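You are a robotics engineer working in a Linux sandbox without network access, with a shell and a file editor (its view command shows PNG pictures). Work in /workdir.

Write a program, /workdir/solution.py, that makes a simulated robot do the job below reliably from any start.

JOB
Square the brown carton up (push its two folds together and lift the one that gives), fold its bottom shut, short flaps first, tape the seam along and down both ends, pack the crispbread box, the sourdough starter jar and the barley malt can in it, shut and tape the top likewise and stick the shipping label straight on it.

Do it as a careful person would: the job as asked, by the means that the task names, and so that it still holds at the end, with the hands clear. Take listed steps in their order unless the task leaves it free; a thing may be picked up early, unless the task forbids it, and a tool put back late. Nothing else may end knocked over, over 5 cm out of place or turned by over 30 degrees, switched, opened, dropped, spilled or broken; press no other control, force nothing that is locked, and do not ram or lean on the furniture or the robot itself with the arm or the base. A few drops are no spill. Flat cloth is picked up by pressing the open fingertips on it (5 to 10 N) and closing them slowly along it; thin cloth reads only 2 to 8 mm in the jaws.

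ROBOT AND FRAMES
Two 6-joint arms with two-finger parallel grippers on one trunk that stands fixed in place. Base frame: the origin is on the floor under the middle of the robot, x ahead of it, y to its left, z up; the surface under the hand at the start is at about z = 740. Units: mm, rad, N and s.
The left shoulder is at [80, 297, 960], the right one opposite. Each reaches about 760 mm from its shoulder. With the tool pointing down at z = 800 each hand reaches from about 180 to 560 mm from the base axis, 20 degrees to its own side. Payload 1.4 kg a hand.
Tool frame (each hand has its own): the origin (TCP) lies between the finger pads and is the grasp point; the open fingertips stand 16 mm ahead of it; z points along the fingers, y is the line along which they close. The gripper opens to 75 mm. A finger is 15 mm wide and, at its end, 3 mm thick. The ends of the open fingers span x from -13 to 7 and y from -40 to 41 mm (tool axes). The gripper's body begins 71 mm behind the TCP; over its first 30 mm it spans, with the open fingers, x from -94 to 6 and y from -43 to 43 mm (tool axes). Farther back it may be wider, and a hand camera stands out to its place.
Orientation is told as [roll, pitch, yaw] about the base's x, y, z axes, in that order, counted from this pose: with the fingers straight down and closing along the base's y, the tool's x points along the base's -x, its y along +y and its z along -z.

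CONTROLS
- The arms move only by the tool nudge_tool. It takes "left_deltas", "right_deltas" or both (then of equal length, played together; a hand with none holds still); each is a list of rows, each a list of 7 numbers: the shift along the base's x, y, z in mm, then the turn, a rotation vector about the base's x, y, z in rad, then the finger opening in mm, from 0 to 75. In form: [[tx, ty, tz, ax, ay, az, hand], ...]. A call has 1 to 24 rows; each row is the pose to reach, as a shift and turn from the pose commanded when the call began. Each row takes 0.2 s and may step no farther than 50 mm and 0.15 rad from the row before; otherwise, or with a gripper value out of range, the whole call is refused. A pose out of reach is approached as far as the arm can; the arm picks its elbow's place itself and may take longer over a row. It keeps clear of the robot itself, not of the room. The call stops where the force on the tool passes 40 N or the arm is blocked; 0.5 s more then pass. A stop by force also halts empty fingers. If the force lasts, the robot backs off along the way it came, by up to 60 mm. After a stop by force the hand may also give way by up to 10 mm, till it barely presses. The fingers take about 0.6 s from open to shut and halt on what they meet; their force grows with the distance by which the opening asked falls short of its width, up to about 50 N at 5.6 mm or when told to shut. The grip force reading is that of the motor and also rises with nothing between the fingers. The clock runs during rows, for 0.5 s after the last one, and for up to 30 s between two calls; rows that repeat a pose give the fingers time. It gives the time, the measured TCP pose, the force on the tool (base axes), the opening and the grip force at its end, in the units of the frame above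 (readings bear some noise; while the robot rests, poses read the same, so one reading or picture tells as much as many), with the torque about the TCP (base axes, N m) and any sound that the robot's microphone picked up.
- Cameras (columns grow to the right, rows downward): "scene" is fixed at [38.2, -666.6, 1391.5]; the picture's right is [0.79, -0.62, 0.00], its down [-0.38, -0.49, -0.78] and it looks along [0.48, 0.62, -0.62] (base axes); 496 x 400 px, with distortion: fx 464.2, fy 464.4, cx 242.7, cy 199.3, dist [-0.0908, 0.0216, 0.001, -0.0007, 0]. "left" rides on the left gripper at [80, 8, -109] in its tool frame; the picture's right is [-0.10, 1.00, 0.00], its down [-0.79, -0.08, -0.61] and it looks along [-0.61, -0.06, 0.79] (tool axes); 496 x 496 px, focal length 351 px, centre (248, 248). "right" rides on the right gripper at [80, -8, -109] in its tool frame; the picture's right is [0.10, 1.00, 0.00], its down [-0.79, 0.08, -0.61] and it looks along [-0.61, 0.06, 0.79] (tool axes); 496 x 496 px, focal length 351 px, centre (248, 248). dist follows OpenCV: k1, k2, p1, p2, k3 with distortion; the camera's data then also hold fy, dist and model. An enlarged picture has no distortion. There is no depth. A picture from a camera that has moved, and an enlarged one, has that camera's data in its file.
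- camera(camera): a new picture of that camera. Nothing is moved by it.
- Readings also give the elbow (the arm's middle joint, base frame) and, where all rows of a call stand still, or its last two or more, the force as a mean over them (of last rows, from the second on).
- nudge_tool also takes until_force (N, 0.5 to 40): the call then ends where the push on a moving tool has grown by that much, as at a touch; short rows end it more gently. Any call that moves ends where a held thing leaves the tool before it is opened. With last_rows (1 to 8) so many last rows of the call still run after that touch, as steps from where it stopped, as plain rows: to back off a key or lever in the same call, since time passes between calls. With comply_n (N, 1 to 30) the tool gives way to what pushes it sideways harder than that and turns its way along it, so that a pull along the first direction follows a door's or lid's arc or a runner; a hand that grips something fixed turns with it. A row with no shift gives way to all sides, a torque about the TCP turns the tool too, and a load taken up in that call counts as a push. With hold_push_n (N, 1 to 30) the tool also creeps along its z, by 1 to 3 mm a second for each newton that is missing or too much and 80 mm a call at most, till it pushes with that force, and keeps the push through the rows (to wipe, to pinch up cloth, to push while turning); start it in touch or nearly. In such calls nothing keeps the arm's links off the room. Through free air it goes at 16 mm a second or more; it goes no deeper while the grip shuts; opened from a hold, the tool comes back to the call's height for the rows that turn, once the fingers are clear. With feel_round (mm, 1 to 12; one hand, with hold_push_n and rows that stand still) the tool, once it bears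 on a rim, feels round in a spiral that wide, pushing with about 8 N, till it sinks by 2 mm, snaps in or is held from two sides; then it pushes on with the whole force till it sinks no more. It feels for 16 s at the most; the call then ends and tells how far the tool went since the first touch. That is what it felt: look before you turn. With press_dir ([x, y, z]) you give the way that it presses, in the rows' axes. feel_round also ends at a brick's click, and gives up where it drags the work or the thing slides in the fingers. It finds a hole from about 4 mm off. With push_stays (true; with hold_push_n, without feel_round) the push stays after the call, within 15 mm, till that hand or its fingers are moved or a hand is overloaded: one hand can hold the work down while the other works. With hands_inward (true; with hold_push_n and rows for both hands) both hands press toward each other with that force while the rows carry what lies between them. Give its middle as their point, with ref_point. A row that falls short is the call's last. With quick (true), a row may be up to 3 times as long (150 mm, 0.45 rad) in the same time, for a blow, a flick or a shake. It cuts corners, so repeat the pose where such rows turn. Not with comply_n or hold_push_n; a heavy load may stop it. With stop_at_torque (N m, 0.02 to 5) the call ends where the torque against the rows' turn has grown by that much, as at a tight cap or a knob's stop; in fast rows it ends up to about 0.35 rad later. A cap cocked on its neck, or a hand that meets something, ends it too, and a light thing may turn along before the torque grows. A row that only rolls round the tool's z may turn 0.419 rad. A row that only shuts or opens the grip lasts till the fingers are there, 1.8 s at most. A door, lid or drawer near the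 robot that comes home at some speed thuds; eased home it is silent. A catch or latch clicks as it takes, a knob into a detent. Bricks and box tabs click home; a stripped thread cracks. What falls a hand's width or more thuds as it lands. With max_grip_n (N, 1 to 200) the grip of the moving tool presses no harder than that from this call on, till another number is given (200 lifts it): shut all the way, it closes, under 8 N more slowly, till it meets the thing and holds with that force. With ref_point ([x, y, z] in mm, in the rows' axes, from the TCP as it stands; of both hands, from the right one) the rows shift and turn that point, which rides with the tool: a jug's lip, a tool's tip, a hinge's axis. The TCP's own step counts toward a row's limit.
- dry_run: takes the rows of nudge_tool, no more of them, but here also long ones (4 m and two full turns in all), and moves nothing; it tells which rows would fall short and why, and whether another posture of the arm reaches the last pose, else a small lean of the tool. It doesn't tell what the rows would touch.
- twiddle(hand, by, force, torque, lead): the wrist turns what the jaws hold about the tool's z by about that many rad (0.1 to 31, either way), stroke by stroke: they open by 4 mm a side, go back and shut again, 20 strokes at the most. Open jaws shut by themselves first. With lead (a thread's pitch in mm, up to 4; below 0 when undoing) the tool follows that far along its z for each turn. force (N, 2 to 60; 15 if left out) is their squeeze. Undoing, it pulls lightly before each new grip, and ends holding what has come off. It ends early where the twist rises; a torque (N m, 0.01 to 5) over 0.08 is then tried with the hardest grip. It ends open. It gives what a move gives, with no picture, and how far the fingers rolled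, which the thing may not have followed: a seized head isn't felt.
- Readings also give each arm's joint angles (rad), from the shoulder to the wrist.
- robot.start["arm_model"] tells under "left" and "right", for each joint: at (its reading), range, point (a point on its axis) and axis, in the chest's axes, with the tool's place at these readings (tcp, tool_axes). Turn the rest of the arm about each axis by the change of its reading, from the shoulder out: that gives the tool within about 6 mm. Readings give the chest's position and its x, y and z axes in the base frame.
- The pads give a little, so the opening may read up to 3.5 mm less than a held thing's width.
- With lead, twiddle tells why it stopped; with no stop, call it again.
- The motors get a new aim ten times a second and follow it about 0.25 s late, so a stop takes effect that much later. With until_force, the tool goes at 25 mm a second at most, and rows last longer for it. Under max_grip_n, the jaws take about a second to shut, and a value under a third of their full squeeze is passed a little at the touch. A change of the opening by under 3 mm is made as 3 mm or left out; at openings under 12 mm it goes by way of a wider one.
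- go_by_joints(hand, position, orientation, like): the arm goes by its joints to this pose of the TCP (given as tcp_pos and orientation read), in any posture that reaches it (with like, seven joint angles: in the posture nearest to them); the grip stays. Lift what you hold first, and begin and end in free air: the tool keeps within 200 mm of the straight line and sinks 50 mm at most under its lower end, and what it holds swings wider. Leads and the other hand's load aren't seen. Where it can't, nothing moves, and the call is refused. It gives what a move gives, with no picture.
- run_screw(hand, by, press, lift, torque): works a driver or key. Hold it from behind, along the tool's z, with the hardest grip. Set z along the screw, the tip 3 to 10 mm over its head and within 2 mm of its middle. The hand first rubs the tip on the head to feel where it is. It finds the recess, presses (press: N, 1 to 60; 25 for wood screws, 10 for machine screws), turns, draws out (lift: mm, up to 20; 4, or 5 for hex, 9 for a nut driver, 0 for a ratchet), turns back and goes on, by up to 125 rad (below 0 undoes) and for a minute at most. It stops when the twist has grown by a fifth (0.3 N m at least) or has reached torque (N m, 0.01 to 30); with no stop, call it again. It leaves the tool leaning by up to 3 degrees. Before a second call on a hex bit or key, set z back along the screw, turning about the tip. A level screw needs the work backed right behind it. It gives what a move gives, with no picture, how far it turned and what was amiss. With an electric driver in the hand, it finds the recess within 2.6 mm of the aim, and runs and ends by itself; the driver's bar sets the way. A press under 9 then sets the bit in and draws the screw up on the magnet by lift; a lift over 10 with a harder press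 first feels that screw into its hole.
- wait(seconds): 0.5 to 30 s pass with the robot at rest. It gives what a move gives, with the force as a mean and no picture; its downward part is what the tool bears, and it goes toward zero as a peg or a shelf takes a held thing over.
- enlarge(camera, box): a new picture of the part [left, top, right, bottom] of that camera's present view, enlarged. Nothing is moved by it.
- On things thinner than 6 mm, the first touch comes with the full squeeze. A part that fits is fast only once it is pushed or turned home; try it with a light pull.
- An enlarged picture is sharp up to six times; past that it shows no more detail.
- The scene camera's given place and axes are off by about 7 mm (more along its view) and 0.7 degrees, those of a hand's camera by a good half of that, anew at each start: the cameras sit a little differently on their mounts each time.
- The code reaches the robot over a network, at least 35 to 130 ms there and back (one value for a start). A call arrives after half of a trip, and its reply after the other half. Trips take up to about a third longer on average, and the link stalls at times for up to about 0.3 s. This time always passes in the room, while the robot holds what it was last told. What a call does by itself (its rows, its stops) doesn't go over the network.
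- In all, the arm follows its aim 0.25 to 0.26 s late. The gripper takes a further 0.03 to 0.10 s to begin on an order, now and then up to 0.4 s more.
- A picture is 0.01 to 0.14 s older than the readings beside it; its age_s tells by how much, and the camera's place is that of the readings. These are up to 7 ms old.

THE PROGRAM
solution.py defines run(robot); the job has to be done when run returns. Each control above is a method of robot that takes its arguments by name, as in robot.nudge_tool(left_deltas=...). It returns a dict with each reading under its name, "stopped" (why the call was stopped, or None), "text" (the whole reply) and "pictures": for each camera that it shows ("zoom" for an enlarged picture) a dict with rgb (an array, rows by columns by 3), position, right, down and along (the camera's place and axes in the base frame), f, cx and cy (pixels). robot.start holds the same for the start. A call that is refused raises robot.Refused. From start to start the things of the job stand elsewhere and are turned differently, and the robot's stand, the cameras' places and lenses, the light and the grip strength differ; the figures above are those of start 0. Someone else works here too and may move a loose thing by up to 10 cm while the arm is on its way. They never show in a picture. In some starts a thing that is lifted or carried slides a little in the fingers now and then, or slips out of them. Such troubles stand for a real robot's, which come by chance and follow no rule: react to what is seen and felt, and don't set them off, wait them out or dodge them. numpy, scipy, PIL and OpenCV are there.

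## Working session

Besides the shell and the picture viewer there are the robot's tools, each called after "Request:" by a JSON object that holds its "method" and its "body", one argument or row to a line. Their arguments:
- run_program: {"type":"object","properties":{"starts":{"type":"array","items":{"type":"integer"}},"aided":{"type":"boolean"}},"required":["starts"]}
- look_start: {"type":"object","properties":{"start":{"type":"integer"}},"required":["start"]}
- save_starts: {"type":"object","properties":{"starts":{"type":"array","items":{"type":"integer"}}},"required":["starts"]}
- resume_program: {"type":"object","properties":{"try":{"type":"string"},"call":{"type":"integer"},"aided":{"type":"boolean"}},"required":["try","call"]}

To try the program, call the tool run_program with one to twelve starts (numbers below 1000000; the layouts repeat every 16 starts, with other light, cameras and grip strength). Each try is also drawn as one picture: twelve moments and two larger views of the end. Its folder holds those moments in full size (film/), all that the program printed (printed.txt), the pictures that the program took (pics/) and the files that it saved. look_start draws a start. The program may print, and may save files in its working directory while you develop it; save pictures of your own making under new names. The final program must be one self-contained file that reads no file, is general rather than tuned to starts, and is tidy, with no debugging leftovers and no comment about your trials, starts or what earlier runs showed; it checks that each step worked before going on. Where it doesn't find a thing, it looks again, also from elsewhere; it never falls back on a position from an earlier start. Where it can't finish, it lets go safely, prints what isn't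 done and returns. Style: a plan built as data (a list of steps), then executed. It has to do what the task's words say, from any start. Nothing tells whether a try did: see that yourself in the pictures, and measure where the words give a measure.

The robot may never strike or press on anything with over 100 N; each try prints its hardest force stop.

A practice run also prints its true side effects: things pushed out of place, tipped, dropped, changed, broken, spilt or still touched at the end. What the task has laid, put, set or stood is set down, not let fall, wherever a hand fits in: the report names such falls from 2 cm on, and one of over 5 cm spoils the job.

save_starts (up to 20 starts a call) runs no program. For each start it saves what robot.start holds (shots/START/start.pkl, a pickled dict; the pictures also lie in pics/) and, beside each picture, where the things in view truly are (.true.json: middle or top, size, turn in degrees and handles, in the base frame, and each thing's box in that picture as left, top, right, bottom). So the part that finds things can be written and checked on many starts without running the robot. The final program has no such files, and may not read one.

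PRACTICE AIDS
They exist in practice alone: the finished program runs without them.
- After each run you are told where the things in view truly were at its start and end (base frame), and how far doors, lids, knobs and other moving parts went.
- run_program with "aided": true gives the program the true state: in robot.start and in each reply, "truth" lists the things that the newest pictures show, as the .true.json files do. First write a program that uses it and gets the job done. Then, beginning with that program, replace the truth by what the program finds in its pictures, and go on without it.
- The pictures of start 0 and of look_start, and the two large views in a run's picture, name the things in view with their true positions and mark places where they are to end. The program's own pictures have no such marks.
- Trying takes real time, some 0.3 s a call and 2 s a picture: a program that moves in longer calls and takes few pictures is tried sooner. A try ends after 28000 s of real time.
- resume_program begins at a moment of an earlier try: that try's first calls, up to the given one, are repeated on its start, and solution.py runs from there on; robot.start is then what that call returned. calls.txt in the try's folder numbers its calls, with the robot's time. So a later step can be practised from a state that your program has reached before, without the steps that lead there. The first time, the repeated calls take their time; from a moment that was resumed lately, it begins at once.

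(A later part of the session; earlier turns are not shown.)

Request:
{"method": "run_program", "body": {
  "starts": [112,113,114,115,116,117,118,119,124,125],
  "aided": true
}}

```text
start 112: the program ran to its end; ended at 1064 s after 566 calls; force stops 0; side effects: none; picture: runs/112_start112/film.png
truly, at the start (base frame, mm): crispbread box middle [314.0, 205.0, 773.0], turned -85.0 degrees; brown carton inside top [468.0, 148.0, 818.0], turned -87.0 degrees; sourdough starter jar middle [312.0, -245.0, 776.0], turned -141.0 degrees; barley malt can middle [451.0, -432.0, 775.0], turned -88.0 degrees; shipping label middle [594.0, 367.0, 815.0], turned -102.0 degrees; brown carton left bottom flap middle [426.0, 181.0, 748.0], turned to 0.0 degrees (shut 90.0, open 0.0); brown carton front bottom flap middle [423.0, 146.0, 742.0], turned to 0.0 degrees (shut 90.0, open 0.0); brown carton back bottom flap middle [431.0, -4.0, 751.0], turned to 0.0 degrees (shut 90.0, open 0.0); brown carton right bottom flap middle [436.0, -38.0, 744.0], turned to -0.0 degrees (shut 90.0, open 0.0); brown carton left wall middle [511.0, 185.0, 748.0], turned to 2.0 degrees (shut 90.0, open 0.0); brown carton right wall middle [521.0, -35.0, 744.0], turned to 2.0 degrees (shut 90.0, open 0.0); brown carton back wall middle [519.0, 1.0, 751.0], turned to 178.0 degrees (shut 90.0, open 0.0); brown carton left top flap middle [595.0, 190.0, 748.0], turned to 0.0 degrees (shut 90.0, open 0.0); brown carton front top flap middle [601.0, 155.0, 742.0], turned to 0.0 degrees (shut 90.0, open 0.0); label feeder middle [620.0, 362.0, 777.0], turned -102.0 degrees; brown carton right top flap middle [606.0, -30.0, 744.0], turned to -0.0 degrees (shut 90.0, open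 0.0)
truly, at the end (base frame, mm): brown carton middle [412.0, 101.0, 792.0], turned 32.0 degrees; shipping label middle [441.0, 68.0, 845.0], turned -58.0 degrees; brown carton front top flap middle [432.0, 68.0, 843.0], turned to 90.2 degrees (shut 90.0, open 0.0); brown carton left wall middle [361.0, -23.0, 792.0], turned to 87.5 degrees (shut 90.0, open 0.0); brown carton left top flap middle [392.0, -1.0, 836.0], turned to 94.5 degrees (shut 90.0, open 0.0); brown carton right top flap middle [519.0, 76.0, 839.0], turned to 89.9 degrees (shut 90.0, open 0.0); red tape gun middle [562.0, -293.0, 769.0], turned 9.0 degrees; brown carton back top flap middle [479.0, 7.0, 843.0], turned to 90.0 degrees (shut 90.0, open 0.0); brown carton right wall middle [550.0, 97.0, 792.0], turned to 87.5 degrees (shut 90.0, open 0.0); label feeder middle [620.0, 362.0, 777.0], turned -102.0 degrees; brown carton back wall middle [499.0, -26.0, 792.0], turned to 92.5 degrees (shut 90.0, open 0.0)
truly, parts that move: brown carton left bottom flap turns from 90 (shut) to 0 (open) degrees: 0 at the start, 0 to 172 on the way, 93.2 at the end; brown carton front bottom flap turns from 90 (shut) to 0 (open) degrees: 0 at the start, -1.1 to 90.5 on the way, 90 at the end; brown carton back bottom flap turns from 90 (shut) to 0 (open) degrees: 0 at the start, -0.9 to 90.5 on the way, 90 at the end; brown carton right bottom flap turns from 90 (shut) to 0 (open) degrees: -0 at the start, -0 to 172 on the way, 89.7 at the end; brown carton left wall turns from 90 (shut) to 0 (open) degrees: 2 at the start, 2 to 135 on the way, 87.5 at the end; brown carton right wall turns from 90 (shut) to 0 (open) degrees: 2 at the start, 2 to 135 on the way, 87.5 at the end; brown carton back wall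 turns from 90 (shut) to 0 (open) degrees: 178 at the start, 45 to 178 on the way, 92.5 at the end; brown carton left top flap turns from 90 (shut) to 0 (open) degrees: 0 at the start, 0 to 172 on the way, 94.5 at the end

start 113: the program ran to its end; ended at 238 s after 131 calls; force stops 0; side effects: none; picture: runs/112_start113/film.png
truly, at the start (base frame, mm): brown carton middle [461.0, 143.0, 742.0], turned -115.0 degrees; crispbread box middle [357.0, 365.0, 773.0], turned -40.0 degrees; brown carton inside top [420.0, 162.0, 818.0], turned -115.0 degrees; sourdough starter jar middle [366.0, -210.0, 776.0], turned 36.0 degrees; barley malt can middle [324.0, -418.0, 775.0], turned -119.0 degrees; shipping label middle [572.0, 384.0, 815.0], turned -74.0 degrees; brown carton right bottom flap middle [306.0, 11.0, 744.0], turned to -0.0 degrees (shut 90.0, open 0.0); brown carton back bottom flap middle [317.0, 44.0, 751.0], turned to 0.0 degrees (shut 90.0, open 0.0); brown carton left bottom flap middle [398.0, 211.0, 748.0], turned to 0.0 degrees (shut 90.0, open 0.0); brown carton right wall middle [383.0, -25.0, 744.0], turned to 2.0 degrees (shut 90.0, open 0.0); brown carton back wall middle [398.0, 7.0, 751.0], turned to 178.0 degrees (shut 90.0, open 0.0); brown carton front bottom flap middle [380.0, 180.0, 742.0], turned to 0.0 degrees (shut 90.0, open 0.0); brown carton left wall middle [475.0, 175.0, 748.0], turned to 2.0 degrees (shut 90.0, open 0.0); brown carton back top flap middle [479.0, -30.0, 751.0], turned to 0.0 degrees (shut 90.0, open 0.0); label feeder middle [597.0, 391.0, 777.0], turned -74.0 degrees; brown carton left top flap middle [552.0, 140.0, 748.0], turned to 0.0 degrees (shut 90.0, open 0.0)
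truly, at the end (base frame, mm): brown carton middle [491.0, 60.0, 742.0], turned -79.0 degrees; crispbread box middle [357.0, 365.0, 773.0], turned -40.0 degrees; sourdough starter jar middle [423.0, -421.0, 776.0], turned 35.0 degrees; barley malt can middle [324.0, -418.0, 775.0], turned -119.0 degrees; shipping label middle [572.0, 384.0, 815.0], turned -74.0 degrees; brown carton back bottom flap middle [414.0, -9.0, 886.0], turned to 0.0 degrees (shut 90.0, open 0.0); brown carton back wall middle [501.0, 8.0, 886.0], turned to 110.8 degrees (shut 90.0, open 0.0); brown carton right bottom flap middle [434.0, -91.0, 813.0], turned to 1.4 degrees (shut 90.0, open 0.0); brown carton left bottom flap middle [391.0, 127.0, 815.0], turned to 0.0 degrees (shut 90.0, open 0.0); brown carton right wall middle [517.0, -76.0, 813.0], turned to 69.2 degrees (shut 90.0, open 0.0); brown carton left wall middle [475.0, 143.0, 815.0], turned to 69.2 degrees (shut 90.0, open 0.0); brown carton back top flap middle [588.0, 25.0, 886.0], turned to 0.1 degrees (shut 90.0, open 0.0); brown carton left top flap middle [558.0, 159.0, 814.0], turned to 0.3 degrees (shut 90.0, open 0.0); brown carton right top flap middle [601.0, -60.0, 813.0], turned to -0.0 degrees (shut 90.0, open 0.0); brown carton front bottom flap middle [404.0, 43.0, 742.0], turned to 0.4 degrees (shut 90.0, open 0.0); brown carton front top flap middle [578.0, 77.0, 742.0], turned to 1.1 degrees (shut 90.0, open 0.0)
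truly, parts that move: brown carton right bottom flap turns from 90 (shut) to 0 (open) degrees: -0 at the start, -0 to 1.4 on the way, 1.4 at the end; brown carton back bottom flap turns from 90 (shut) to 0 (open) degrees: 0 at the start, 0 to 0 on the way, 0 at the end; brown carton left bottom flap turns from 90 (shut) to 0 (open) degrees: 0 at the start, 0 to 0 on the way, 0 at the end; brown carton right wall turns from 90 (shut) to 0 (open) degrees: 2 at the start, 2 to 135 on the way, 69.2 at the end; brown carton back wall turns from 90 (shut) to 0 (open) degrees: 178 at the start, 45 to 178 on the way, 110.8 at the end; brown carton front bottom flap turns from 90 (shut) to 0 (open) degrees: 0 at the start, 0 to 0.4 on the way, 0.4 at the end; brown carton left wall turns from 90 (shut) to 0 (open) degrees: 2 at the start, 2 to 135 on the way, 69.2 at the end; brown carton back top flap turns from 90 (shut) to 0 (open) degrees: 0 at the start, 0 to 0.1 on the way, 0.1 at the end

start 114: the program ran to its end; ended at 1223 s after 638 calls; force stops 0; side effects: none; picture: runs/112_start114/film.png
truly, at the start (base frame, mm): crispbread box middle [320.0, 155.0, 773.0], turned -69.0 degrees; brown carton inside top [438.0, 64.0, 818.0], turned -100.0 degrees; sourdough starter jar middle [389.0, -239.0, 776.0], turned 128.0 degrees; barley malt can middle [314.0, -437.0, 775.0], turned -77.0 degrees; shipping label middle [560.0, 319.0, 815.0], turned -61.0 degrees; brown carton left bottom flap middle [404.0, 105.0, 748.0], turned to 0.0 degrees (shut 90.0, open 0.0); brown carton front bottom flap middle [395.0, 71.0, 742.0], turned to 0.0 degrees (shut 90.0, open 0.0); brown carton back bottom flap middle [370.0, -77.0, 751.0],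 turned to 0.0 degrees (shut 90.0, open 0.0); brown carton left wall middle [488.0, 91.0, 748.0], turned to 2.0 degrees (shut 90.0, open 0.0); brown carton back wall middle [457.0, -92.0, 751.0], turned to 178.0 degrees (shut 90.0, open 0.0); brown carton left top flap middle [572.0, 77.0, 748.0], turned to 0.0 degrees (shut 90.0, open 0.0); brown carton front top flap middle [570.0, 41.0, 742.0], turned to 0.0 degrees (shut 90.0, open 0.0); brown carton back top flap middle [545.0, -106.0, 751.0], turned to 0.0 degrees (shut 90.0, open 0.0); label feeder middle [582.0, 332.0, 777.0], turned -61.0 degrees
truly, at the end (base frame, mm): brown carton middle [408.0, 99.0, 792.0], turned 32.0 degrees; shipping label middle [434.0, 64.0, 845.0], turned -58.0 degrees; brown carton front top flap middle [429.0, 67.0, 843.0], turned to 90.2 degrees (shut 90.0, open 0.0); brown carton left wall middle [357.0, -24.0, 792.0], turned to 87.5 degrees (shut 90.0, open 0.0); brown carton left top flap middle [389.0, -2.0, 836.0], turned to 94.4 degrees (shut 90.0, open 0.0); brown carton right top flap middle [515.0, 74.0, 839.0], turned to 89.9 degrees (shut 90.0, open 0.0); label feeder middle [582.0, 332.0, 777.0], turned -61.0 degrees; brown carton left bottom flap middle [389.0, -2.0, 747.0], turned to 92.3 degrees (shut 90.0, open 0.0); brown carton back top flap middle [475.0, 5.0, 843.0], turned to 90.0 degrees (shut 90.0, open 0.0); brown carton right wall middle [547.0, 95.0, 792.0], turned to 87.5 degrees (shut 90.0, open 0.0); brown carton back wall middle [496.0, -28.0, 792.0], turned to 92.5 degrees (shut 90.0, open 0.0); bakery door middle [-150.0, 536.0, 999.0], turned to 0.0 degrees (shut 0.0, open 100.0); red tape gun middle [606.0, -417.0, 769.0], turned 7.0 degrees
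truly, parts that move: brown carton left bottom flap turns from 90 (shut) to 0 (open) degrees: 0 at the start, 0 to 172 on the way, 92.3 at the end; brown carton front bottom flap turns from 90 (shut) to 0 (open) degrees: 0 at the start, -0.3 to 90.5 on the way, 90 at the end; brown carton back bottom flap turns from 90 (shut) to 0 (open) degrees: 0 at the start, 0 to 90.6 on the way, 90 at the end; brown carton left wall turns from 90 (shut) to 0 (open) degrees: 2 at the start, 2 to 135 on the way, 87.5 at the end; brown carton back wall turns from 90 (shut) to 0 (open) degrees: 178 at the start, 45 to 178 on the way, 92.5 at the end; brown carton left top flap turns from 90 (shut) to 0 (open) degrees: 0 at the start, 0 to 172 on the way, 94.4 at the end; brown carton front top flap turns from 90 (shut) to 0 (open) degrees: 0 at the start, -1.2 to 90.4 on the way, 90.2 at the end; brown carton back top flap turns from 90 (shut) to 0 (open) degrees: 0 at the start, -1.6 to 90.3 on the way, 90 at the end

start 115: the program ran to its end; ended at 1025 s after 537 calls; force stops 0; side effects: none; picture: runs/112_start115/film.png
truly, at the start (base frame, mm): brown carton middle [447.0, 54.0, 742.0], turned -78.0 degrees; crispbread box middle [525.0, 353.0, 773.0], turned 63.0 degrees; brown carton inside top [404.0, 44.0, 818.0], turned -78.0 degrees; sourdough starter jar middle [387.0, -282.0, 776.0], turned -125.0 degrees; barley malt can middle [420.0, -404.0, 775.0], turned -34.0 degrees; shipping label middle [682.0, 290.0, 815.0], turned -84.0 degrees; brown carton back bottom flap middle [393.0, -112.0, 751.0], turned to 0.0 degrees (shut 90.0, open 0.0); brown carton left bottom flap middle [357.0, 70.0, 748.0], turned to 0.0 degrees (shut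 90.0, open 0.0); brown carton front bottom flap middle [361.0, 35.0, 742.0], turned to 0.0 degrees (shut 90.0, open 0.0); brown carton left wall middle [440.0, 88.0, 748.0], turned to 2.0 degrees (shut 90.0, open 0.0); brown carton back wall middle [480.0, -93.0, 751.0], turned to 178.0 degrees (shut 90.0, open 0.0); brown carton left top flap middle [523.0, 106.0, 748.0], turned to 0.0 degrees (shut 90.0, open 0.0); brown carton back top flap middle [566.0, -73.0, 751.0], turned to 0.0 degrees (shut 90.0, open 0.0); brown carton front top flap middle [534.0, 73.0, 742.0], turned to 0.0 degrees (shut 90.0, open 0.0); bakery door lever middle [188.0, 536.0, 1021.0], turned to -0.0 degrees (shut 0.0, open 40.0); carton leaflet middle [740.0, -34.0, 873.0], turned -91.0 degrees
truly, at the end (base frame, mm): brown carton middle [407.0, 94.0, 792.0], turned 33.0 degrees; shipping label middle [433.0, 66.0, 845.0], turned -57.0 degrees; brown carton front top flap middle [428.0, 62.0, 843.0], turned to 90.2 degrees (shut 90.0, open 0.0); brown carton left wall middle [357.0, -29.0, 792.0], turned to 87.4 degrees (shut 90.0, open 0.0); brown carton left top flap middle [388.0, -7.0, 836.0], turned to 94.0 degrees (shut 90.0, open 0.0); bakery door middle [-100.0, 536.0, 999.0], turned to 0.0 degrees (shut 0.0, open 100.0); brown carton right top flap middle [514.0, 70.0, 839.0], turned to 89.9 degrees (shut 90.0, open 0.0); brown carton back top flap middle [475.0, 1.0, 843.0], turned to 90.0 degrees (shut 90.0, open 0.0); brown carton right wall middle [546.0, 92.0, 792.0], turned to 87.4 degrees (shut 90.0, open 0.0); brown carton back wall middle [496.0, -32.0, 792.0], turned to 92.6 degrees (shut 90.0, open 0.0)
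truly, parts that move: brown carton back bottom flap turns from 90 (shut) to 0 (open) degrees: 0 at the start, -1.5 to 90.4 on the way, 90 at the end; brown carton left bottom flap turns from 90 (shut) to 0 (open) degrees: 0 at the start, 0 to 172 on the way, 89.7 at the end; brown carton front bottom flap turns from 90 (shut) to 0 (open) degrees: 0 at the start, -1.5 to 90.4 on the way, 90 at the end; brown carton left wall turns from 90 (shut) to 0 (open) degrees: 2 at the start, 2 to 135 on the way, 87.4 at the end; brown carton back wall turns from 90 (shut) to 0 (open) degrees: 178 at the start, 45 to 178 on the way, 92.6 at the end; brown carton left top flap turns from 90 (shut) to 0 (open) degrees: 0 at the start, 0 to 172 on the way, 94 at the end; brown carton back top flap turns from 90 (shut) to 0 (open) degrees: 0 at the start, -0.6 to 90.3 on the way, 90 at the end; brown carton front top flap turns from 90 (shut) to 0 (open) degrees: 0 at the start, -3 to 90.4 on the way, 90.2 at the end

start 116: the program ran to its end; ended at 1040 s after 570 calls; force stops 0; side effects: none; picture: runs/112_start116/film.png
truly, at the start (base frame, mm): brown carton middle [445.0, 75.0, 742.0], turned -90.0 degrees; crispbread box middle [374.0, 374.0, 773.0], turned -178.0 degrees; brown carton inside top [400.0, 75.0, 818.0], turned -90.0 degrees; sourdough starter jar middle [333.0, -216.0, 776.0], turned -179.0 degrees; barley malt can middle [304.0, -420.0, 775.0], turned 76.0 degrees; shipping label middle [520.0, 345.0, 815.0], turned -90.0 degrees; brown carton left bottom flap middle [360.0, 110.0, 748.0], turned to 0.0 degrees (shut 90.0, open 0.0); brown carton front bottom flap middle [356.0, 75.0, 742.0], turned to 0.0 degrees (shut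 90.0, open 0.0); brown carton left wall middle [445.0, 110.0, 748.0], turned to 2.0 degrees (shut 90.0, open 0.0); brown carton back bottom flap middle [356.0, -75.0, 751.0], turned to 0.0 degrees (shut 90.0, open 0.0); brown carton back wall middle [445.0, -75.0, 751.0], turned to 178.0 degrees (shut 90.0, open 0.0); brown carton left top flap middle [530.0, 110.0, 748.0], turned to 0.0 degrees (shut 90.0, open 0.0); brown carton right wall middle [445.0, -110.0, 744.0], turned to 2.0 degrees (shut 90.0, open 0.0); brown carton front top flap middle [534.0, 75.0, 742.0], turned to 0.0 degrees (shut 90.0, open 0.0); label feeder middle [546.0, 345.0, 777.0], turned -90.0 degrees; brown carton back top flap middle [534.0, -75.0, 751.0], turned to 0.0 degrees (shut 90.0, open 0.0)
truly, at the end (base frame, mm): brown carton middle [408.0, 102.0, 792.0], turned 32.0 degrees; shipping label middle [436.0, 73.0, 845.0], turned -57.0 degrees; bakery door lever middle [139.0, 586.0, 1021.0], turned to -0.0 degrees (shut 0.0, open 40.0); brown carton front top flap middle [429.0, 70.0, 843.0], turned to 90.2 degrees (shut 90.0, open 0.0); brown carton left wall middle [358.0, -21.0, 792.0], turned to 87.5 degrees (shut 90.0, open 0.0); label feeder middle [546.0, 345.0, 777.0], turned -90.0 degrees; brown carton left top flap middle [389.0, 0.0, 837.0], turned to 93.3 degrees (shut 90.0, open 0.0); brown carton right top flap middle [515.0, 77.0, 839.0], turned to 89.9 degrees (shut 90.0, open 0.0); brown carton back top flap middle [475.0, 8.0, 843.0], turned to 90.0 degrees (shut 90.0, open 0.0); red tape gun middle [587.0, -331.0, 769.0], turned 10.0 degrees; brown carton right wall middle [546.0, 99.0, 792.0], turned to 87.5 degrees (shut 90.0, open 0.0); brown carton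 back wall middle [496.0, -24.0, 792.0], turned to 92.5 degrees (shut 90.0, open 0.0)
truly, parts that move: brown carton left bottom flap turns from 90 (shut) to 0 (open) degrees: 0 at the start, 0 to 172 on the way, 92 at the end; brown carton front bottom flap turns from 90 (shut) to 0 (open) degrees: 0 at the start, -1.5 to 90.5 on the way, 90 at the end; brown carton left wall turns from 90 (shut) to 0 (open) degrees: 2 at the start, 2 to 135 on the way, 87.5 at the end; brown carton back bottom flap turns from 90 (shut) to 0 (open) degrees: 0 at the start, -1.5 to 90.5 on the way, 90 at the end; brown carton back wall turns from 90 (shut) to 0 (open) degrees: 178 at the start, 45 to 178 on the way, 92.5 at the end; brown carton left top flap turns from 90 (shut) to 0 (open) degrees: 0 at the start, 0 to 172 on the way, 93.3 at the end; brown carton right wall turns from 90 (shut) to 0 (open) degrees: 2 at the start, 2 to 135 on the way, 87.5 at the end; brown carton front top flap turns from 90 (shut) to 0 (open) degrees: 0 at the start, -0.9 to 90.4 on the way, 90.2 at the end

start 117: the program ran to its end; ended at 1042 s after 569 calls; force stops 0; side effects: none; picture: runs/112_start117/film.png
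truly, at the start (base frame, mm): brown carton middle [413.0, 90.0, 742.0], turned -86.0 degrees; crispbread box middle [372.0, 317.0, 773.0], turned 81.0 degrees; brown carton inside top [368.0, 87.0, 818.0], turned -86.0 degrees; sourdough starter jar middle [368.0, -205.0, 776.0], turned 147.0 degrees; barley malt can middle [381.0, -303.0, 775.0], turned 63.0 degrees; shipping label middle [496.0, 415.0, 815.0], turned -67.0 degrees; brown carton back bottom flap middle [336.0, -66.0, 751.0], turned to 0.0 degrees (shut 90.0, open 0.0); brown carton right bottom flap middle [343.0, -101.0, 744.0], turned to -0.0 degrees (shut 90.0, open 0.0); brown carton back wall middle [424.0, -59.0, 751.0], turned to 178.0 degrees (shut 90.0, open 0.0); brown carton front bottom flap middle [324.0, 83.0, 742.0], turned to 0.0 degrees (shut 90.0, open 0.0); brown carton left bottom flap middle [326.0, 119.0, 748.0], turned to 0.0 degrees (shut 90.0, open 0.0); brown carton right wall middle [427.0, -95.0, 744.0], turned to 2.0 degrees (shut 90.0, open 0.0); brown carton left wall middle [410.0, 125.0, 748.0], turned to 2.0 degrees (shut 90.0, open 0.0); brown carton back top flap middle [513.0, -52.0, 751.0], turned to 0.0 degrees (shut 90.0, open 0.0); brown carton right top flap middle [512.0, -88.0, 744.0], turned to -0.0 degrees (shut 90.0, open 0.0); brown carton left top flap middle [495.0, 132.0, 748.0], turned to 0.0 degrees (shut 90.0, open 0.0)
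truly, at the end (base frame, mm): brown carton middle [411.0, 96.0, 792.0], turned 33.0 degrees; shipping label middle [440.0, 66.0, 845.0], turned -57.0 degrees; brown carton front top flap middle [432.0, 64.0, 843.0], turned to 90.2 degrees (shut 90.0, open 0.0); label feeder middle [520.0, 425.0, 777.0], turned -67.0 degrees; brown carton left wall middle [361.0, -27.0, 792.0], turned to 87.4 degrees (shut 90.0, open 0.0); brown carton left top flap middle [392.0, -5.0, 836.0], turned to 94.3 degrees (shut 90.0, open 0.0); brown carton right top flap middle [518.0, 72.0, 839.0], turned to 89.9 degrees (shut 90.0, open 0.0); brown carton back top flap middle [479.0, 3.0, 843.0], turned to 90.0 degrees (shut 90.0, open 0.0); brown carton right wall middle [549.0, 93.0, 792.0], turned to 87.4 degrees (shut 90.0, open 0.0); brown carton back wall middle [499.0, -30.0, 792.0], turned to 92.6 degrees (shut 90.0, open 0.0); red tape gun middle [609.0, -269.0, 769.0], turned -10.0 degrees
truly, parts that move: brown carton back bottom flap turns from 90 (shut) to 0 (open) degrees: 0 at the start, -1.5 to 90.5 on the way, 90 at the end; brown carton right bottom flap turns from 90 (shut) to 0 (open) degrees: -0 at the start, -0 to 172 on the way, 89.7 at the end; brown carton back wall turns from 90 (shut) to 0 (open) degrees: 178 at the start, 45 to 178 on the way, 92.6 at the end; brown carton front bottom flap turns from 90 (shut) to 0 (open) degrees: 0 at the start, -1.5 to 90.5 on the way, 90 at the end; brown carton left bottom flap turns from 90 (shut) to 0 (open) degrees: 0 at the start, 0 to 172 on the way, 91.8 at the end; brown carton right wall turns from 90 (shut) to 0 (open) degrees: 2 at the start, 2 to 135 on the way, 87.4 at the end; brown carton left wall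 turns from 90 (shut) to 0 (open) degrees: 2 at the start, 2 to 135 on the way, 87.4 at the end; brown carton back top flap turns from 90 (shut) to 0 (open) degrees: 0 at the start, -0.7 to 90.3 on the way, 90 at the end

start 118: the program ran to its end; ended at 1080 s after 559 calls; force stops 0; side effects: none; picture: runs/112_start118/film.png
truly, at the start (base frame, mm): brown carton middle [466.0, -57.0, 742.0], turned -73.0 degrees; crispbread box middle [521.0, 134.0, 773.0], turned 13.0 degrees; brown carton inside top [423.0, -70.0, 818.0], turned -73.0 degrees; sourdough starter jar middle [394.0, -393.0, 776.0], turned -170.0 degrees; barley malt can middle [493.0, -347.0, 775.0], turned -90.0 degrees; shipping label middle [527.0, 293.0, 815.0], turned -90.0 degrees; brown carton left bottom flap middle [374.0, -49.0, 748.0], turned to 0.0 degrees (shut 90.0, open 0.0); brown carton back bottom flap middle [426.0, -226.0, 751.0], turned to 0.0 degrees (shut 90.0, open 0.0); brown carton front bottom flap middle [381.0, -83.0, 742.0], turned to 0.0 degrees (shut 90.0, open 0.0); brown carton right bottom flap middle [440.0, -259.0, 744.0], turned to -0.0 degrees (shut 90.0, open 0.0); brown carton left wall middle [455.0, -23.0, 748.0], turned to 2.0 degrees (shut 90.0, open 0.0); brown carton back wall middle [511.0, -200.0, 751.0], turned to 178.0 degrees (shut 90.0, open 0.0); brown carton right wall middle [521.0, -234.0, 744.0], turned to 2.0 degrees (shut 90.0, open 0.0); brown carton left top flap middle [536.0, 2.0, 748.0], turned to 0.0 degrees (shut 90.0, open 0.0); brown carton front top flap middle [551.0, -30.0, 742.0], turned to 0.0 degrees (shut 90.0, open 0.0); brown carton back top flap middle [595.0, -173.0, 751.0], turned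 to 0.0 degrees (shut 90.0, open 0.0)
truly, at the end (base frame, mm): brown carton middle [409.0, 96.0, 792.0], turned 32.0 degrees; shipping label middle [433.0, 65.0, 845.0], turned -58.0 degrees; bakery door lever middle [239.0, 486.0, 1021.0], turned to -0.0 degrees (shut 0.0, open 40.0); bakery door middle [-50.0, 486.0, 999.0], turned to 0.0 degrees (shut 0.0, open 100.0); brown carton front top flap middle [429.0, 64.0, 843.0], turned to 90.2 degrees (shut 90.0, open 0.0); brown carton left wall middle [358.0, -27.0, 792.0], turned to 87.5 degrees (shut 90.0, open 0.0); label feeder middle [553.0, 293.0, 777.0], turned -90.0 degrees; brown carton left top flap middle [389.0, -5.0, 836.0], turned to 95.2 degrees (shut 90.0, open 0.0); brown carton front bottom flap middle [429.0, 64.0, 742.0], turned to 90.0 degrees (shut 90.0, open 0.0); brown carton right top flap middle [516.0, 71.0, 839.0], turned to 89.9 degrees (shut 90.0, open 0.0); brown carton back top flap middle [476.0, 2.0, 843.0], turned to 90.0 degrees (shut 90.0, open 0.0); brown carton right wall middle [547.0, 92.0, 792.0], turned to 87.5 degrees (shut 90.0, open 0.0); brown carton back wall middle [496.0, -30.0, 792.0], turned to 92.5 degrees (shut 90.0, open 0.0)
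truly, parts that move: brown carton left bottom flap turns from 90 (shut) to 0 (open) degrees: 0 at the start, 0 to 172 on the way, 92.4 at the end; brown carton back bottom flap turns from 90 (shut) to 0 (open) degrees: 0 at the start, 0 to 90.5 on the way, 90 at the end; brown carton front bottom flap turns from 90 (shut) to 0 (open) degrees: 0 at the start, -0.2 to 90.5 on the way, 90 at the end; brown carton right bottom flap turns from 90 (shut) to 0 (open) degrees: -0 at the start, -0 to 172 on the way, 89.7 at the end; brown carton left wall turns from 90 (shut) to 0 (open) degrees: 2 at the start, 2 to 135 on the way, 87.5 at the end; brown carton back wall turns from 90 (shut) to 0 (open) degrees: 178 at the start, 45 to 178 on the way, 92.5 at the end; brown carton right wall turns from 90 (shut) to 0 (open) degrees: 2 at the start, 2 to 135 on the way, 87.5 at the end; brown carton left top flap turns from 90 (shut) to 0 (open) degrees: 0 at the start, 0 to 172 on the way, 95.2 at the end

start 119: the program ran to its end; ended at 1016 s after 573 calls; force stops 0; side effects: none; picture: runs/112_start119/film.png
truly, at the start (base frame, mm): brown carton middle [449.0, 8.0, 742.0], turned -75.0 degrees; crispbread box middle [383.0, 222.0, 773.0], turned -56.0 degrees; brown carton inside top [406.0, -4.0, 818.0], turned -75.0 degrees; sourdough starter jar middle [379.0, -444.0, 776.0], turned -20.0 degrees; barley malt can middle [421.0, -314.0, 775.0], turned 77.0 degrees; shipping label middle [620.0, 209.0, 815.0], turned -93.0 degrees; brown carton back bottom flap middle [402.0, -160.0, 751.0], turned to 0.0 degrees (shut 90.0, open 0.0); brown carton left bottom flap middle [358.0, 20.0, 748.0], turned to 0.0 degrees (shut 90.0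, open 0.0); brown carton front bottom flap middle [364.0, -15.0, 742.0], turned to 0.0 degrees (shut 90.0, open 0.0); brown carton left wall middle [440.0, 42.0, 748.0], turned to 2.0 degrees (shut 90.0, open 0.0); brown carton back wall middle [488.0, -137.0, 751.0], turned to 178.0 degrees (shut 90.0, open 0.0); brown carton left top flap middle [523.0, 63.0, 748.0], turned to 0.0 degrees (shut 90.0, open 0.0); brown carton back top flap middle [574.0, -115.0, 751.0], turned to 0.0 degrees (shut 90.0, open 0.0); brown carton front top flap middle [535.0, 30.0, 742.0], turned to 0.0 degrees (shut 90.0, open 0.0)
truly, at the end (base frame, mm): brown carton middle [412.0, 99.0, 792.0], turned 33.0 degrees; shipping label middle [633.0, 210.0, 815.0], turned -86.0 degrees; brown carton left top flap middle [394.0, -3.0, 836.0], turned to 94.8 degrees (shut 90.0, open 0.0); brown carton front top flap middle [433.0, 67.0, 843.0], turned to 90.3 degrees (shut 90.0, open 0.0); brown carton left wall middle [363.0, -25.0, 792.0], turned to 87.5 degrees (shut 90.0, open 0.0); brown carton back top flap middle [481.0, 6.0, 843.0], turned to 90.3 degrees (shut 90.0, open 0.0); brown carton right top flap middle [519.0, 75.0, 839.0], turned to 90.0 degrees (shut 90.0, open 0.0); brown carton back wall middle [501.0, -27.0, 792.0], turned to 92.5 degrees (shut 90.0, open 0.0); brown carton right wall middle [551.0, 97.0, 792.0], turned to 87.5 degrees (shut 90.0, open 0.0); label feeder middle [646.0, 208.0, 777.0], turned -93.0 degrees
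truly, parts that move: brown carton back bottom flap turns from 90 (shut) to 0 (open) degrees: 0 at the start, -1.5 to 90.7 on the way, 90 at the end; brown carton left bottom flap turns from 90 (shut) to 0 (open) degrees: 0 at the start, 0 to 172 on the way, 99 at the end; brown carton front bottom flap turns from 90 (shut) to 0 (open) degrees: 0 at the start, -1.5 to 90.7 on the way, 90 at the end; brown carton left wall turns from 90 (shut) to 0 (open) degrees: 2 at the start, 2 to 135 on the way, 87.5 at the end; brown carton back wall turns from 90 (shut) to 0 (open) degrees: 178 at the start, 45 to 178 on the way, 92.5 at the end; brown carton left top flap turns from 90 (shut) to 0 (open) degrees: 0 at the start, 0 to 172 on the way, 94.8 at the end; brown carton back top flap turns from 90 (shut) to 0 (open) degrees: 0 at the start, -2.1 to 90.3 on the way, 90.3 at the end; brown carton front top flap turns from 90 (shut) to 0 (open) degrees: 0 at the start, -1.5 to 90.3 on the way, 90.3 at the end

start 124: the program ran to its end; ended at 1062 s after 587 calls; force stops 0; side effects: none; picture: runs/112_start124/film.png
truly, at the start (base frame, mm): crispbread box middle [448.0, 308.0, 773.0], turned -41.0 degrees; brown carton inside top [501.0, 40.0, 818.0], turned -156.0 degrees; sourdough starter jar middle [349.0, -284.0, 776.0], turned -136.0 degrees; barley malt can middle [321.0, -429.0, 775.0], turned 161.0 degrees; shipping label middle [580.0, 315.0, 815.0], turned -95.0 degrees; brown carton right top flap middle [384.0, -153.0, 744.0], turned to -0.0 degrees (shut 90.0, open 0.0); brown carton right wall middle [349.0, -75.0, 744.0], turned to 2.0 degrees (shut 90.0, open 0.0); brown carton back top flap middle [417.0, -142.0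, 751.0], turned to 0.0 degrees (shut 90.0, open 0.0); brown carton back wall middle [382.0, -61.0, 751.0], turned to 178.0 degrees (shut 90.0, open 0.0); brown carton back bottom flap middle [346.0, 21.0, 751.0], turned to 0.0 degrees (shut 90.0, open 0.0); brown carton right bottom flap middle [316.0, 3.0, 744.0], turned to -0.0 degrees (shut 90.0, open 0.0); brown carton front bottom flap middle [484.0, 81.0, 742.0], turned to 0.0 degrees (shut 90.0, open 0.0); brown carton left bottom flap middle [517.0, 91.0, 748.0], turned to 0.0 degrees (shut 90.0, open 0.0); brown carton front top flap middle [555.0, -82.0, 742.0], turned to 0.0 degrees (shut 90.0, open 0.0); brown carton left wall middle [551.0, 13.0, 748.0], turned to 2.0 degrees (shut 90.0, open 0.0); brown carton left top flap middle [585.0, -65.0, 748.0], turned to 0.0 degrees (shut 90.0, open 0.0)
truly, at the end (base frame, mm): brown carton middle [412.0, 94.0, 792.0], turned 32.0 degrees; shipping label middle [440.0, 60.0, 845.0], turned -58.0 degrees; bakery door lever middle [139.0, 536.0, 1021.0], turned to -0.0 degrees (shut 0.0, open 40.0); brown carton front top flap middle [433.0, 61.0, 843.0], turned to 90.2 degrees (shut 90.0, open 0.0); brown carton left wall middle [361.0, -29.0, 792.0], turned to 87.5 degrees (shut 90.0, open 0.0); brown carton left top flap middle [392.0, -8.0, 836.0], turned to 94.0 degrees (shut 90.0, open 0.0); brown carton right top flap middle [519.0, 68.0, 839.0], turned to 89.9 degrees (shut 90.0, open 0.0); label feeder middle [606.0, 313.0, 777.0], turned -95.0 degrees; red tape gun middle [585.0, -355.0, 769.0], turned 2.0 degrees; brown carton back top flap middle [479.0, -1.0, 843.0], turned to 90.0 degrees (shut 90.0, open 0.0); brown carton right wall middle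 [551.0, 89.0, 792.0], turned to 87.5 degrees (shut 90.0, open 0.0); brown carton back wall middle [499.0, -33.0, 792.0], turned to 92.5 degrees (shut 90.0, open 0.0); bakery door middle [-150.0, 536.0, 999.0], turned to 0.0 degrees (shut 0.0, open 100.0)
truly, parts that move: brown carton right top flap turns from 90 (shut) to 0 (open) degrees: -0 at the start, -0 to 105.8 on the way, 89.9 at the end; brown carton right wall turns from 90 (shut) to 0 (open) degrees: 2 at the start, 2 to 135 on the way, 87.5 at the end; brown carton back top flap turns from 90 (shut) to 0 (open) degrees: 0 at the start, -1.6 to 90.3 on the way, 90 at the end; brown carton back wall turns from 90 (shut) to 0 (open) degrees: 178 at the start, 45 to 178 on the way, 92.5 at the end; brown carton back bottom flap turns from 90 (shut) to 0 (open) degrees: 0 at the start, -1.5 to 90.5 on the way, 90 at the end; brown carton right bottom flap turns from 90 (shut) to 0 (open) degrees: -0 at the start, -0.1 to 172 on the way, 92.5 at the end; brown carton front bottom flap turns from 90 (shut) to 0 (open) degrees: 0 at the start, -1.5 to 90.5 on the way, 90 at the end; brown carton left bottom flap turns from 90 (shut) to 0 (open) degrees: 0 at the start, 0 to 172 on the way, 91.8 at the end

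start 125: the program ran to its end; ended at 1124 s after 613 calls; force stops 0; side effects: none; picture: runs/112_start125/film.png
truly, at the start (base frame, mm): brown carton middle [389.0, 123.0, 742.0], turned -76.0 degrees; crispbread box middle [329.0, 316.0, 773.0], turned 159.0 degrees; brown carton inside top [345.0, 113.0, 818.0], turned -76.0 degrees; sourdough starter jar middle [301.0, -286.0, 776.0], turned -79.0 degrees; barley malt can middle [341.0, -203.0, 775.0], turned -29.0 degrees; shipping label middle [489.0, 364.0, 815.0], turned -119.0 degrees; brown carton back bottom flap middle [339.0, -44.0, 751.0], turned to 0.0 degrees (shut 90.0, open 0.0); brown carton left wall middle [380.0, 157.0, 748.0], turned to 2.0 degrees (shut 90.0, open 0.0); brown carton left bottom flap middle [298.0, 137.0, 748.0], turned to 0.0 degrees (shut 90.0, open 0.0); brown carton left top flap middle [463.0, 178.0, 748.0], turned to 0.0 degrees (shut 90.0, open 0.0); brown carton back wall middle [425.0, -22.0, 751.0], turned to 178.0 degrees (shut 90.0, open 0.0); label feeder middle [511.0, 352.0, 777.0], turned -119.0 degrees; brown carton front bottom flap middle [303.0, 102.0, 742.0], turned to 0.0 degrees (shut 90.0, open 0.0); brown carton front top flap middle [475.0, 145.0, 742.0], turned to 0.0 degrees (shut 90.0, open 0.0); brown carton back top flap middle [511.0, 0.0, 751.0], turned to 0.0 degrees (shut 90.0, open 0.0)
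truly, at the end (base frame, mm): brown carton middle [409.0, 96.0, 792.0], turned 32.0 degrees; shipping label middle [437.0, 59.0, 845.0], turned -58.0 degrees; label feeder middle [511.0, 352.0, 777.0], turned -119.0 degrees; brown carton front top flap middle [429.0, 63.0, 843.0], turned to 90.2 degrees (shut 90.0, open 0.0); brown carton left wall middle [357.0, -27.0, 792.0], turned to 87.5 degrees (shut 90.0, open 0.0); brown carton left top flap middle [389.0, -6.0, 837.0], turned to 93.3 degrees (shut 90.0, open 0.0); brown carton right top flap middle [515.0, 70.0, 839.0], turned to 89.9 degrees (shut 90.0, open 0.0); brown carton back top flap middle [475.0, 1.0, 843.0], turned to 90.0 degrees (shut 90.0, open 0.0); red tape gun middle [582.0, -302.0, 769.0], turned -8.0 degrees; brown carton right wall middle [547.0, 92.0, 792.0], turned to 87.5 degrees (shut 90.0, open 0.0); brown carton back wall middle [496.0, -31.0, 792.0], turned to 92.5 degrees (shut 90.0, open 0.0)
truly, parts that move: brown carton back bottom flap turns from 90 (shut) to 0 (open) degrees: 0 at the start, -1.5 to 90.5 on the way, 90 at the end; brown carton left wall turns from 90 (shut) to 0 (open) degrees: 2 at the start, 2 to 135 on the way, 87.5 at the end; brown carton left bottom flap turns from 90 (shut) to 0 (open) degrees: 0 at the start, 0 to 172 on the way, 91.4 at the end; brown carton left top flap turns from 90 (shut) to 0 (open) degrees: 0 at the start, 0 to 172 on the way, 93.3 at the end; brown carton back wall turns from 90 (shut) to 0 (open) degrees: 178 at the start, 45 to 178 on the way, 92.5 at the end; brown carton front bottom flap turns from 90 (shut) to 0 (open) degrees: 0 at the start, -1.4 to 90.5 on the way, 90 at the end; brown carton front top flap turns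 from 90 (shut) to 0 (open) degrees: 0 at the start, -3.5 to 90.4 on the way, 90.2 at the end; brown carton back top flap turns from 90 (shut) to 0 (open) degrees: 0 at the start, -0.1 to 90.3 on the way, 90 at the end
```

```bash
cd /workdir; cat dev/brief; dev/brief 112 | cut -c1-260
```

```text
#!/bin/bash
# brief RUN: troubles, folds and goods of each start
for d in /workdir/runs/$1*; do echo "#### $(basename $d)"; grep -E "^(TROUBLE|Error|   recovered)|NOT FOUND| find |END|!!|stopped in|out of reach" $d/log.txt | cut -c1-${W:-200} | uniq | head -${N:-30}
awk '/== step (4|5) /{print "   before step " $3 ": " last} /see carton/{for(i=1;i<=NF;i++) if($i=="fold"){last="fold " $(i+1); break}}' $d/log.txt | tr '\n' ' '; echo; grep "goods" $d/log.txt | tail -3 | cut -c1-100; grep "see shipping label" $d/log.txt | tail -1 | cut -c1-140; done
#### 112_start112
== step 0 after call 0 clock 0.0 real 0 find the things
[512] see shipping label NOT FOUND; expected shipping label [439.2 64.6 844.9] yaw 32.4 | err [-154.8 -302.4 29.9] yaw -102.0 tilt 0
== step 24 after call 566 clock 1064.4 real 1915 END
   before step 4: fold 88    before step 5: fold 87 
    goods crispbread box [-7.1 2.9 29.0] [449.0, 33.0, 777.0] y-58.0 t0
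    goods sourdough starter jar [80.8 43.6 35.0] [502.0, 114.0, 783.0] y-165.0 t0
    goods barley malt can [49.5 -21.7 34.0] [510.0, 42.0, 782.0] y4.0 t0
[565] see shipping label [441.2 67.1 844.9] yaw 32.0 | err [0.2 -0.9 -0.1] yaw -58.0 tilt 0 m=0.73 moved 4
#### 112_start113
== step 0 after call 0 clock 0.0 real 0 find the things
TROUBLE 4 Trouble('the carton has not gone over') tumble:1840 < traced:2761
   recovered; held {} packed set()
TROUBLE 3 Trouble('the right hand cannot reach [514. -96. 954.]') stages:661 < go:1348 < approach:1669 < square_up:1765
   recovered; held {} packed set()
TROUBLE 3 Trouble('the right hand cannot reach [513. -96. 954.]') stages:661 < go:1348 < approach:1669 < square_up:1765
   recovered; held {} packed set()
TROUBLE 3 Trouble('the right hand cannot reach [514. -96. 954.]') stages:661 < go:1348 < approach:1669 < square_up:1765
== step 99 after call 131 clock 237.5 real 447 END FAILED
   before step 4: fold 85 
#### 112_start114
== step 0 after call 0 clock 0.0 real 0 find the things
[26] find crispbread box m=0.58
[27] find sourdough starter jar m=0.56
TROUBLE 4 Trouble('the carton has not gone over') tumble:1840 < traced:2761
   recovered; held {} packed set()
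TROUBLE 4 Trouble('the carton has not gone over') tumble:1840 < traced:2761
   recovered; held {} packed set()
  [461] >> stopped in row 1 (right hand): the arm was blocked (hand on something outside); the commanded pose is now the measured one
  [466] >> stopped in row 2 (right hand): the arm was blocked (hand on something outside); the commanded pose is now the measured one
== step 24 after call 638 clock 1223.2 real 2170 END
   before step 4: fold 88    before step 4: fold 92    before step 4: fold 93    before step 5: fold 93 
    goods crispbread box [-3.4 -0.6 29.0] [451.0, 32.0, 777.0] y-58.0 t0
    goods sourdough starter jar [73.8 45.6 35.0] [492.0, 112.0, 783.0] y-115.0 t0
    goods barley malt can [48.3 -19.8 34.0] [505.0, 43.0, 782.0] y15.0 t0
[637] see shipping label [434.4 64.4 844.9] yaw 31.9 | err [0.4 0.4 -0.1] yaw -58.0 tilt 0 m=0.71 moved 1
#### 112_start115
== step 0 after call 0 clock 0.0 real 0 find the things
[25] find label feeder m=0.57
[27] find sourdough starter jar m=0.54
== step 24 after call 537 clock 1025.1 real 1947 END
   before step 4: fold 88    before step 5: fold 86 
    goods crispbread box [-6.8 1.5 30.0] [447.0, 28.0, 778.0] y-59.0 t4
    goods sourdough starter jar [75.5 44.6 35.0] [494.0, 108.0, 783.0] y-41.0 t0
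    goods barley malt can [49.1 -20.3 34.0] [506.0, 39.0, 782.0] y13.0 t0
[536] see shipping label [433.7 67.8 844.9] yaw 33.3 | err [0.7 1.8 -0.1] yaw -57.0 tilt 0 m=0.71 moved 7
#### 112_start116
== step 0 after call 0 clock 0.0 real 0 find the things
  [389] >> stopped in row 1 (right hand): the arm was blocked (hand on something outside); the commanded pose is now the measured one
[518] see shipping label NOT FOUND; expected shipping label [435.5 67.0 844.9] yaw 32.5 | err [-84.5 -278.0 29.9] yaw -90.0 tilt 0
== step 24 after call 570 clock 1040.2 real 1898 END
   before step 4: fold 88    before step 5: fold 86 
    goods crispbread box [-5.2 4.1 29.0] [447.0, 37.0, 777.0] y123.0 t0
    goods sourdough starter jar [74.6 45.1 35.0] [493.0, 114.0, 783.0] y158.0 t0
    goods barley malt can [49.7 -19.5 34.0] [506.0, 46.0, 782.0] y48.0 t0
[569] see shipping label [437.3 72.6 844.9] yaw 32.9 | err [1.3 -0.4 -0.1] yaw -57.0 tilt 0 m=0.72 moved 7
#### 112_start117
== step 0 after call 0 clock 0.0 real 0 find the things
[517] see shipping label NOT FOUND; expected shipping label [438.4 63.8 844.9] yaw 32.7 | err [-57.6 -351.2 29.9] yaw -67.0 tilt 0
== step 24 after call 569 clock 1041.7 real 1882 END
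   before step 4: fold 88    before step 5: fold 87 
    goods crispbread box [-6.2 0.8 29.0] [450.0, 30.0, 777.0] y-58.0 t0
    goods sourdough starter jar [76.0 45.5 35.0] [495.0, 112.0, 783.0] y-22.0 t0
    goods barley malt can [47.7 -20.7 34.0] [507.0, 41.0, 782.0] y96.0 t0
[568] see shipping label [440.8 68.2 844.9] yaw 32.5 | err [0.8 2.2 -0.1] yaw -57.0 tilt 0 m=0.68 moved 6
#### 112_start118
== step 0 after call 0 clock 0.0 real 0 find the things
== step 24 after call 559 clock 1079.7 real 1954 END
   before step 4: fold 88    before step 5: fold 87 
    goods crispbread box [-4.7 -0.9 29.0] [449.0, 29.0, 777.0] y-57.0 t0
    goods sourdough starter jar [74.4 42.9 35.0] [493.0, 108.0, 783.0] y-113.0 t0
    goods barley malt can [46.9 -20.1 34.0] [503.0, 40.0, 782.0] y-104.0 t0
[558] see shipping label [433.8 67.0 844.9] yaw 32.3 | err [0.8 2.0 -0.1] yaw -58.0 tilt 0 m=0.76 moved 5
#### 112_start119
== step 0 after call 0 clock 0.0 real 0 find the things
[517] see shipping label NOT FOUND; expected shipping label [439.6 64.8 844.9] yaw 32.8 | err [-193.4 -145.2 29.9] yaw -86.0 tilt 0
TROUBLE 21 Trouble('the fingers have missed the label') lay_label:2412
   recovered; held {} packed {'sourdough starter jar', 'barley malt can', 'crispbread box'}
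[541] see shipping label NOT FOUND; expected shipping label [439.5 64.8 844.9] yaw 32.9 | err [-193.5 -145.2 29.9] yaw -86.0 tilt 0
TROUBLE 21 Trouble('the fingers have missed the label') lay_label:2412
   recovered; held {} packed {'sourdough starter jar', 'barley malt can', 'crispbread box'}
[557] see label feeder NOT FOUND; expected label feeder [620.5 208.9 815.0] yaw -3.1 | err [-12.5 -1.1 0.0] yaw -86.0 tilt 0
[557] find label feeder None
[572] see shipping label NOT FOUND; expected shipping label [439.5 65.0 844.9] yaw 32.9 | err [-193.5 -145.0 29.9] yaw -86.0 tilt 0
TROUBLE 21 Trouble('the fingers have missed the label') lay_label:2412
== step 99 after call 573 clock 1015.6 real 1838 END FAILED
   before step 4: fold 88    before step 5: fold 85 
    goods crispbread box [-3.2 3.7 29.0] [454.0, 36.0, 777.0] y-56.0 t0
    goods sourdough starter jar [76.6 42.7 36.0] [500.0, 112.0, 784.0] y41.0 t1
    goods barley malt can [52.7 -20.4 35.0] [514.0, 46.0, 783.0] y94.0 t1
[572] see shipping label NOT FOUND; expected shipping label [439.5 65.0 844.9] yaw 32.9 | err [-193.5 -145.0 29.9] yaw -86.0 tilt 0
#### 112_start124
== step 0 after call 0 clock 0.0 real 0 find the things
== step 24 after call 587 clock 1062.4 real 1938 END
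   before step 4: fold 88    before step 5: fold 87 
    goods crispbread box [-4.7 -0.9 29.0] [452.0, 26.0, 777.0] y-60.0 t0
    goods sourdough starter jar [71.9 44.5 35.0] [493.0, 105.0, 783.0] y-22.0 t0
    goods barley malt can [47.8 -20.7 34.0] [507.0, 37.0, 782.0] y-89.0 t0
[586] see shipping label [440.9 61.0 844.9] yaw 31.5 | err [0.9 1.0 -0.1] yaw -58.0 tilt 0 m=0.79 moved 3
#### 112_start125
== step 0 after call 0 clock 0.0 real 0 find the things
[27] find sourdough starter jar m=0.54
[47] see sourdough starter jar NOT FOUND; expected sourdough starter jar [297.8 -285.3 776.0] yaw -0.0 | err [-3.2 0.7 0.0] yaw -79.0 tilt 0
[47] find sourdough starter jar None
[51] see sourdough starter jar NOT FOUND; expected sourdough starter jar [297.8 -285.3 776.0] yaw -0.0 | err [-3.2 0.7 0.0] yaw -79.0 tilt 0
[51] find sourdough starter jar None
[560] see shipping label NOT FOUND; expected shipping label [434.9 62.9 844.9] yaw 32.4 | err [-54.1 -301.1 29.9] yaw -119.0 tilt 0
== step 24 after call 613 clock 1124.4 real 2035 END
   before step 4: fold 88    before step 5: fold 87 
    goods crispbread box [-7.5 -1.5 29.0] [446.0, 27.0, 777.0] y120.0 t0
    goods sourdough starter jar [78.0 43.0 35.0] [495.0, 110.0, 783.0] y27.0 t0
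    goods barley malt can [50.0 -20.9 34.0] [505.0, 41.0, 782.0] y-13.0 t0
[612] see shipping label [437.5 60.3 844.9] yaw 32.5 | err [0.5 1.3 -0.1] yaw -58.0 tilt 0 m=0.78 moved 4
```

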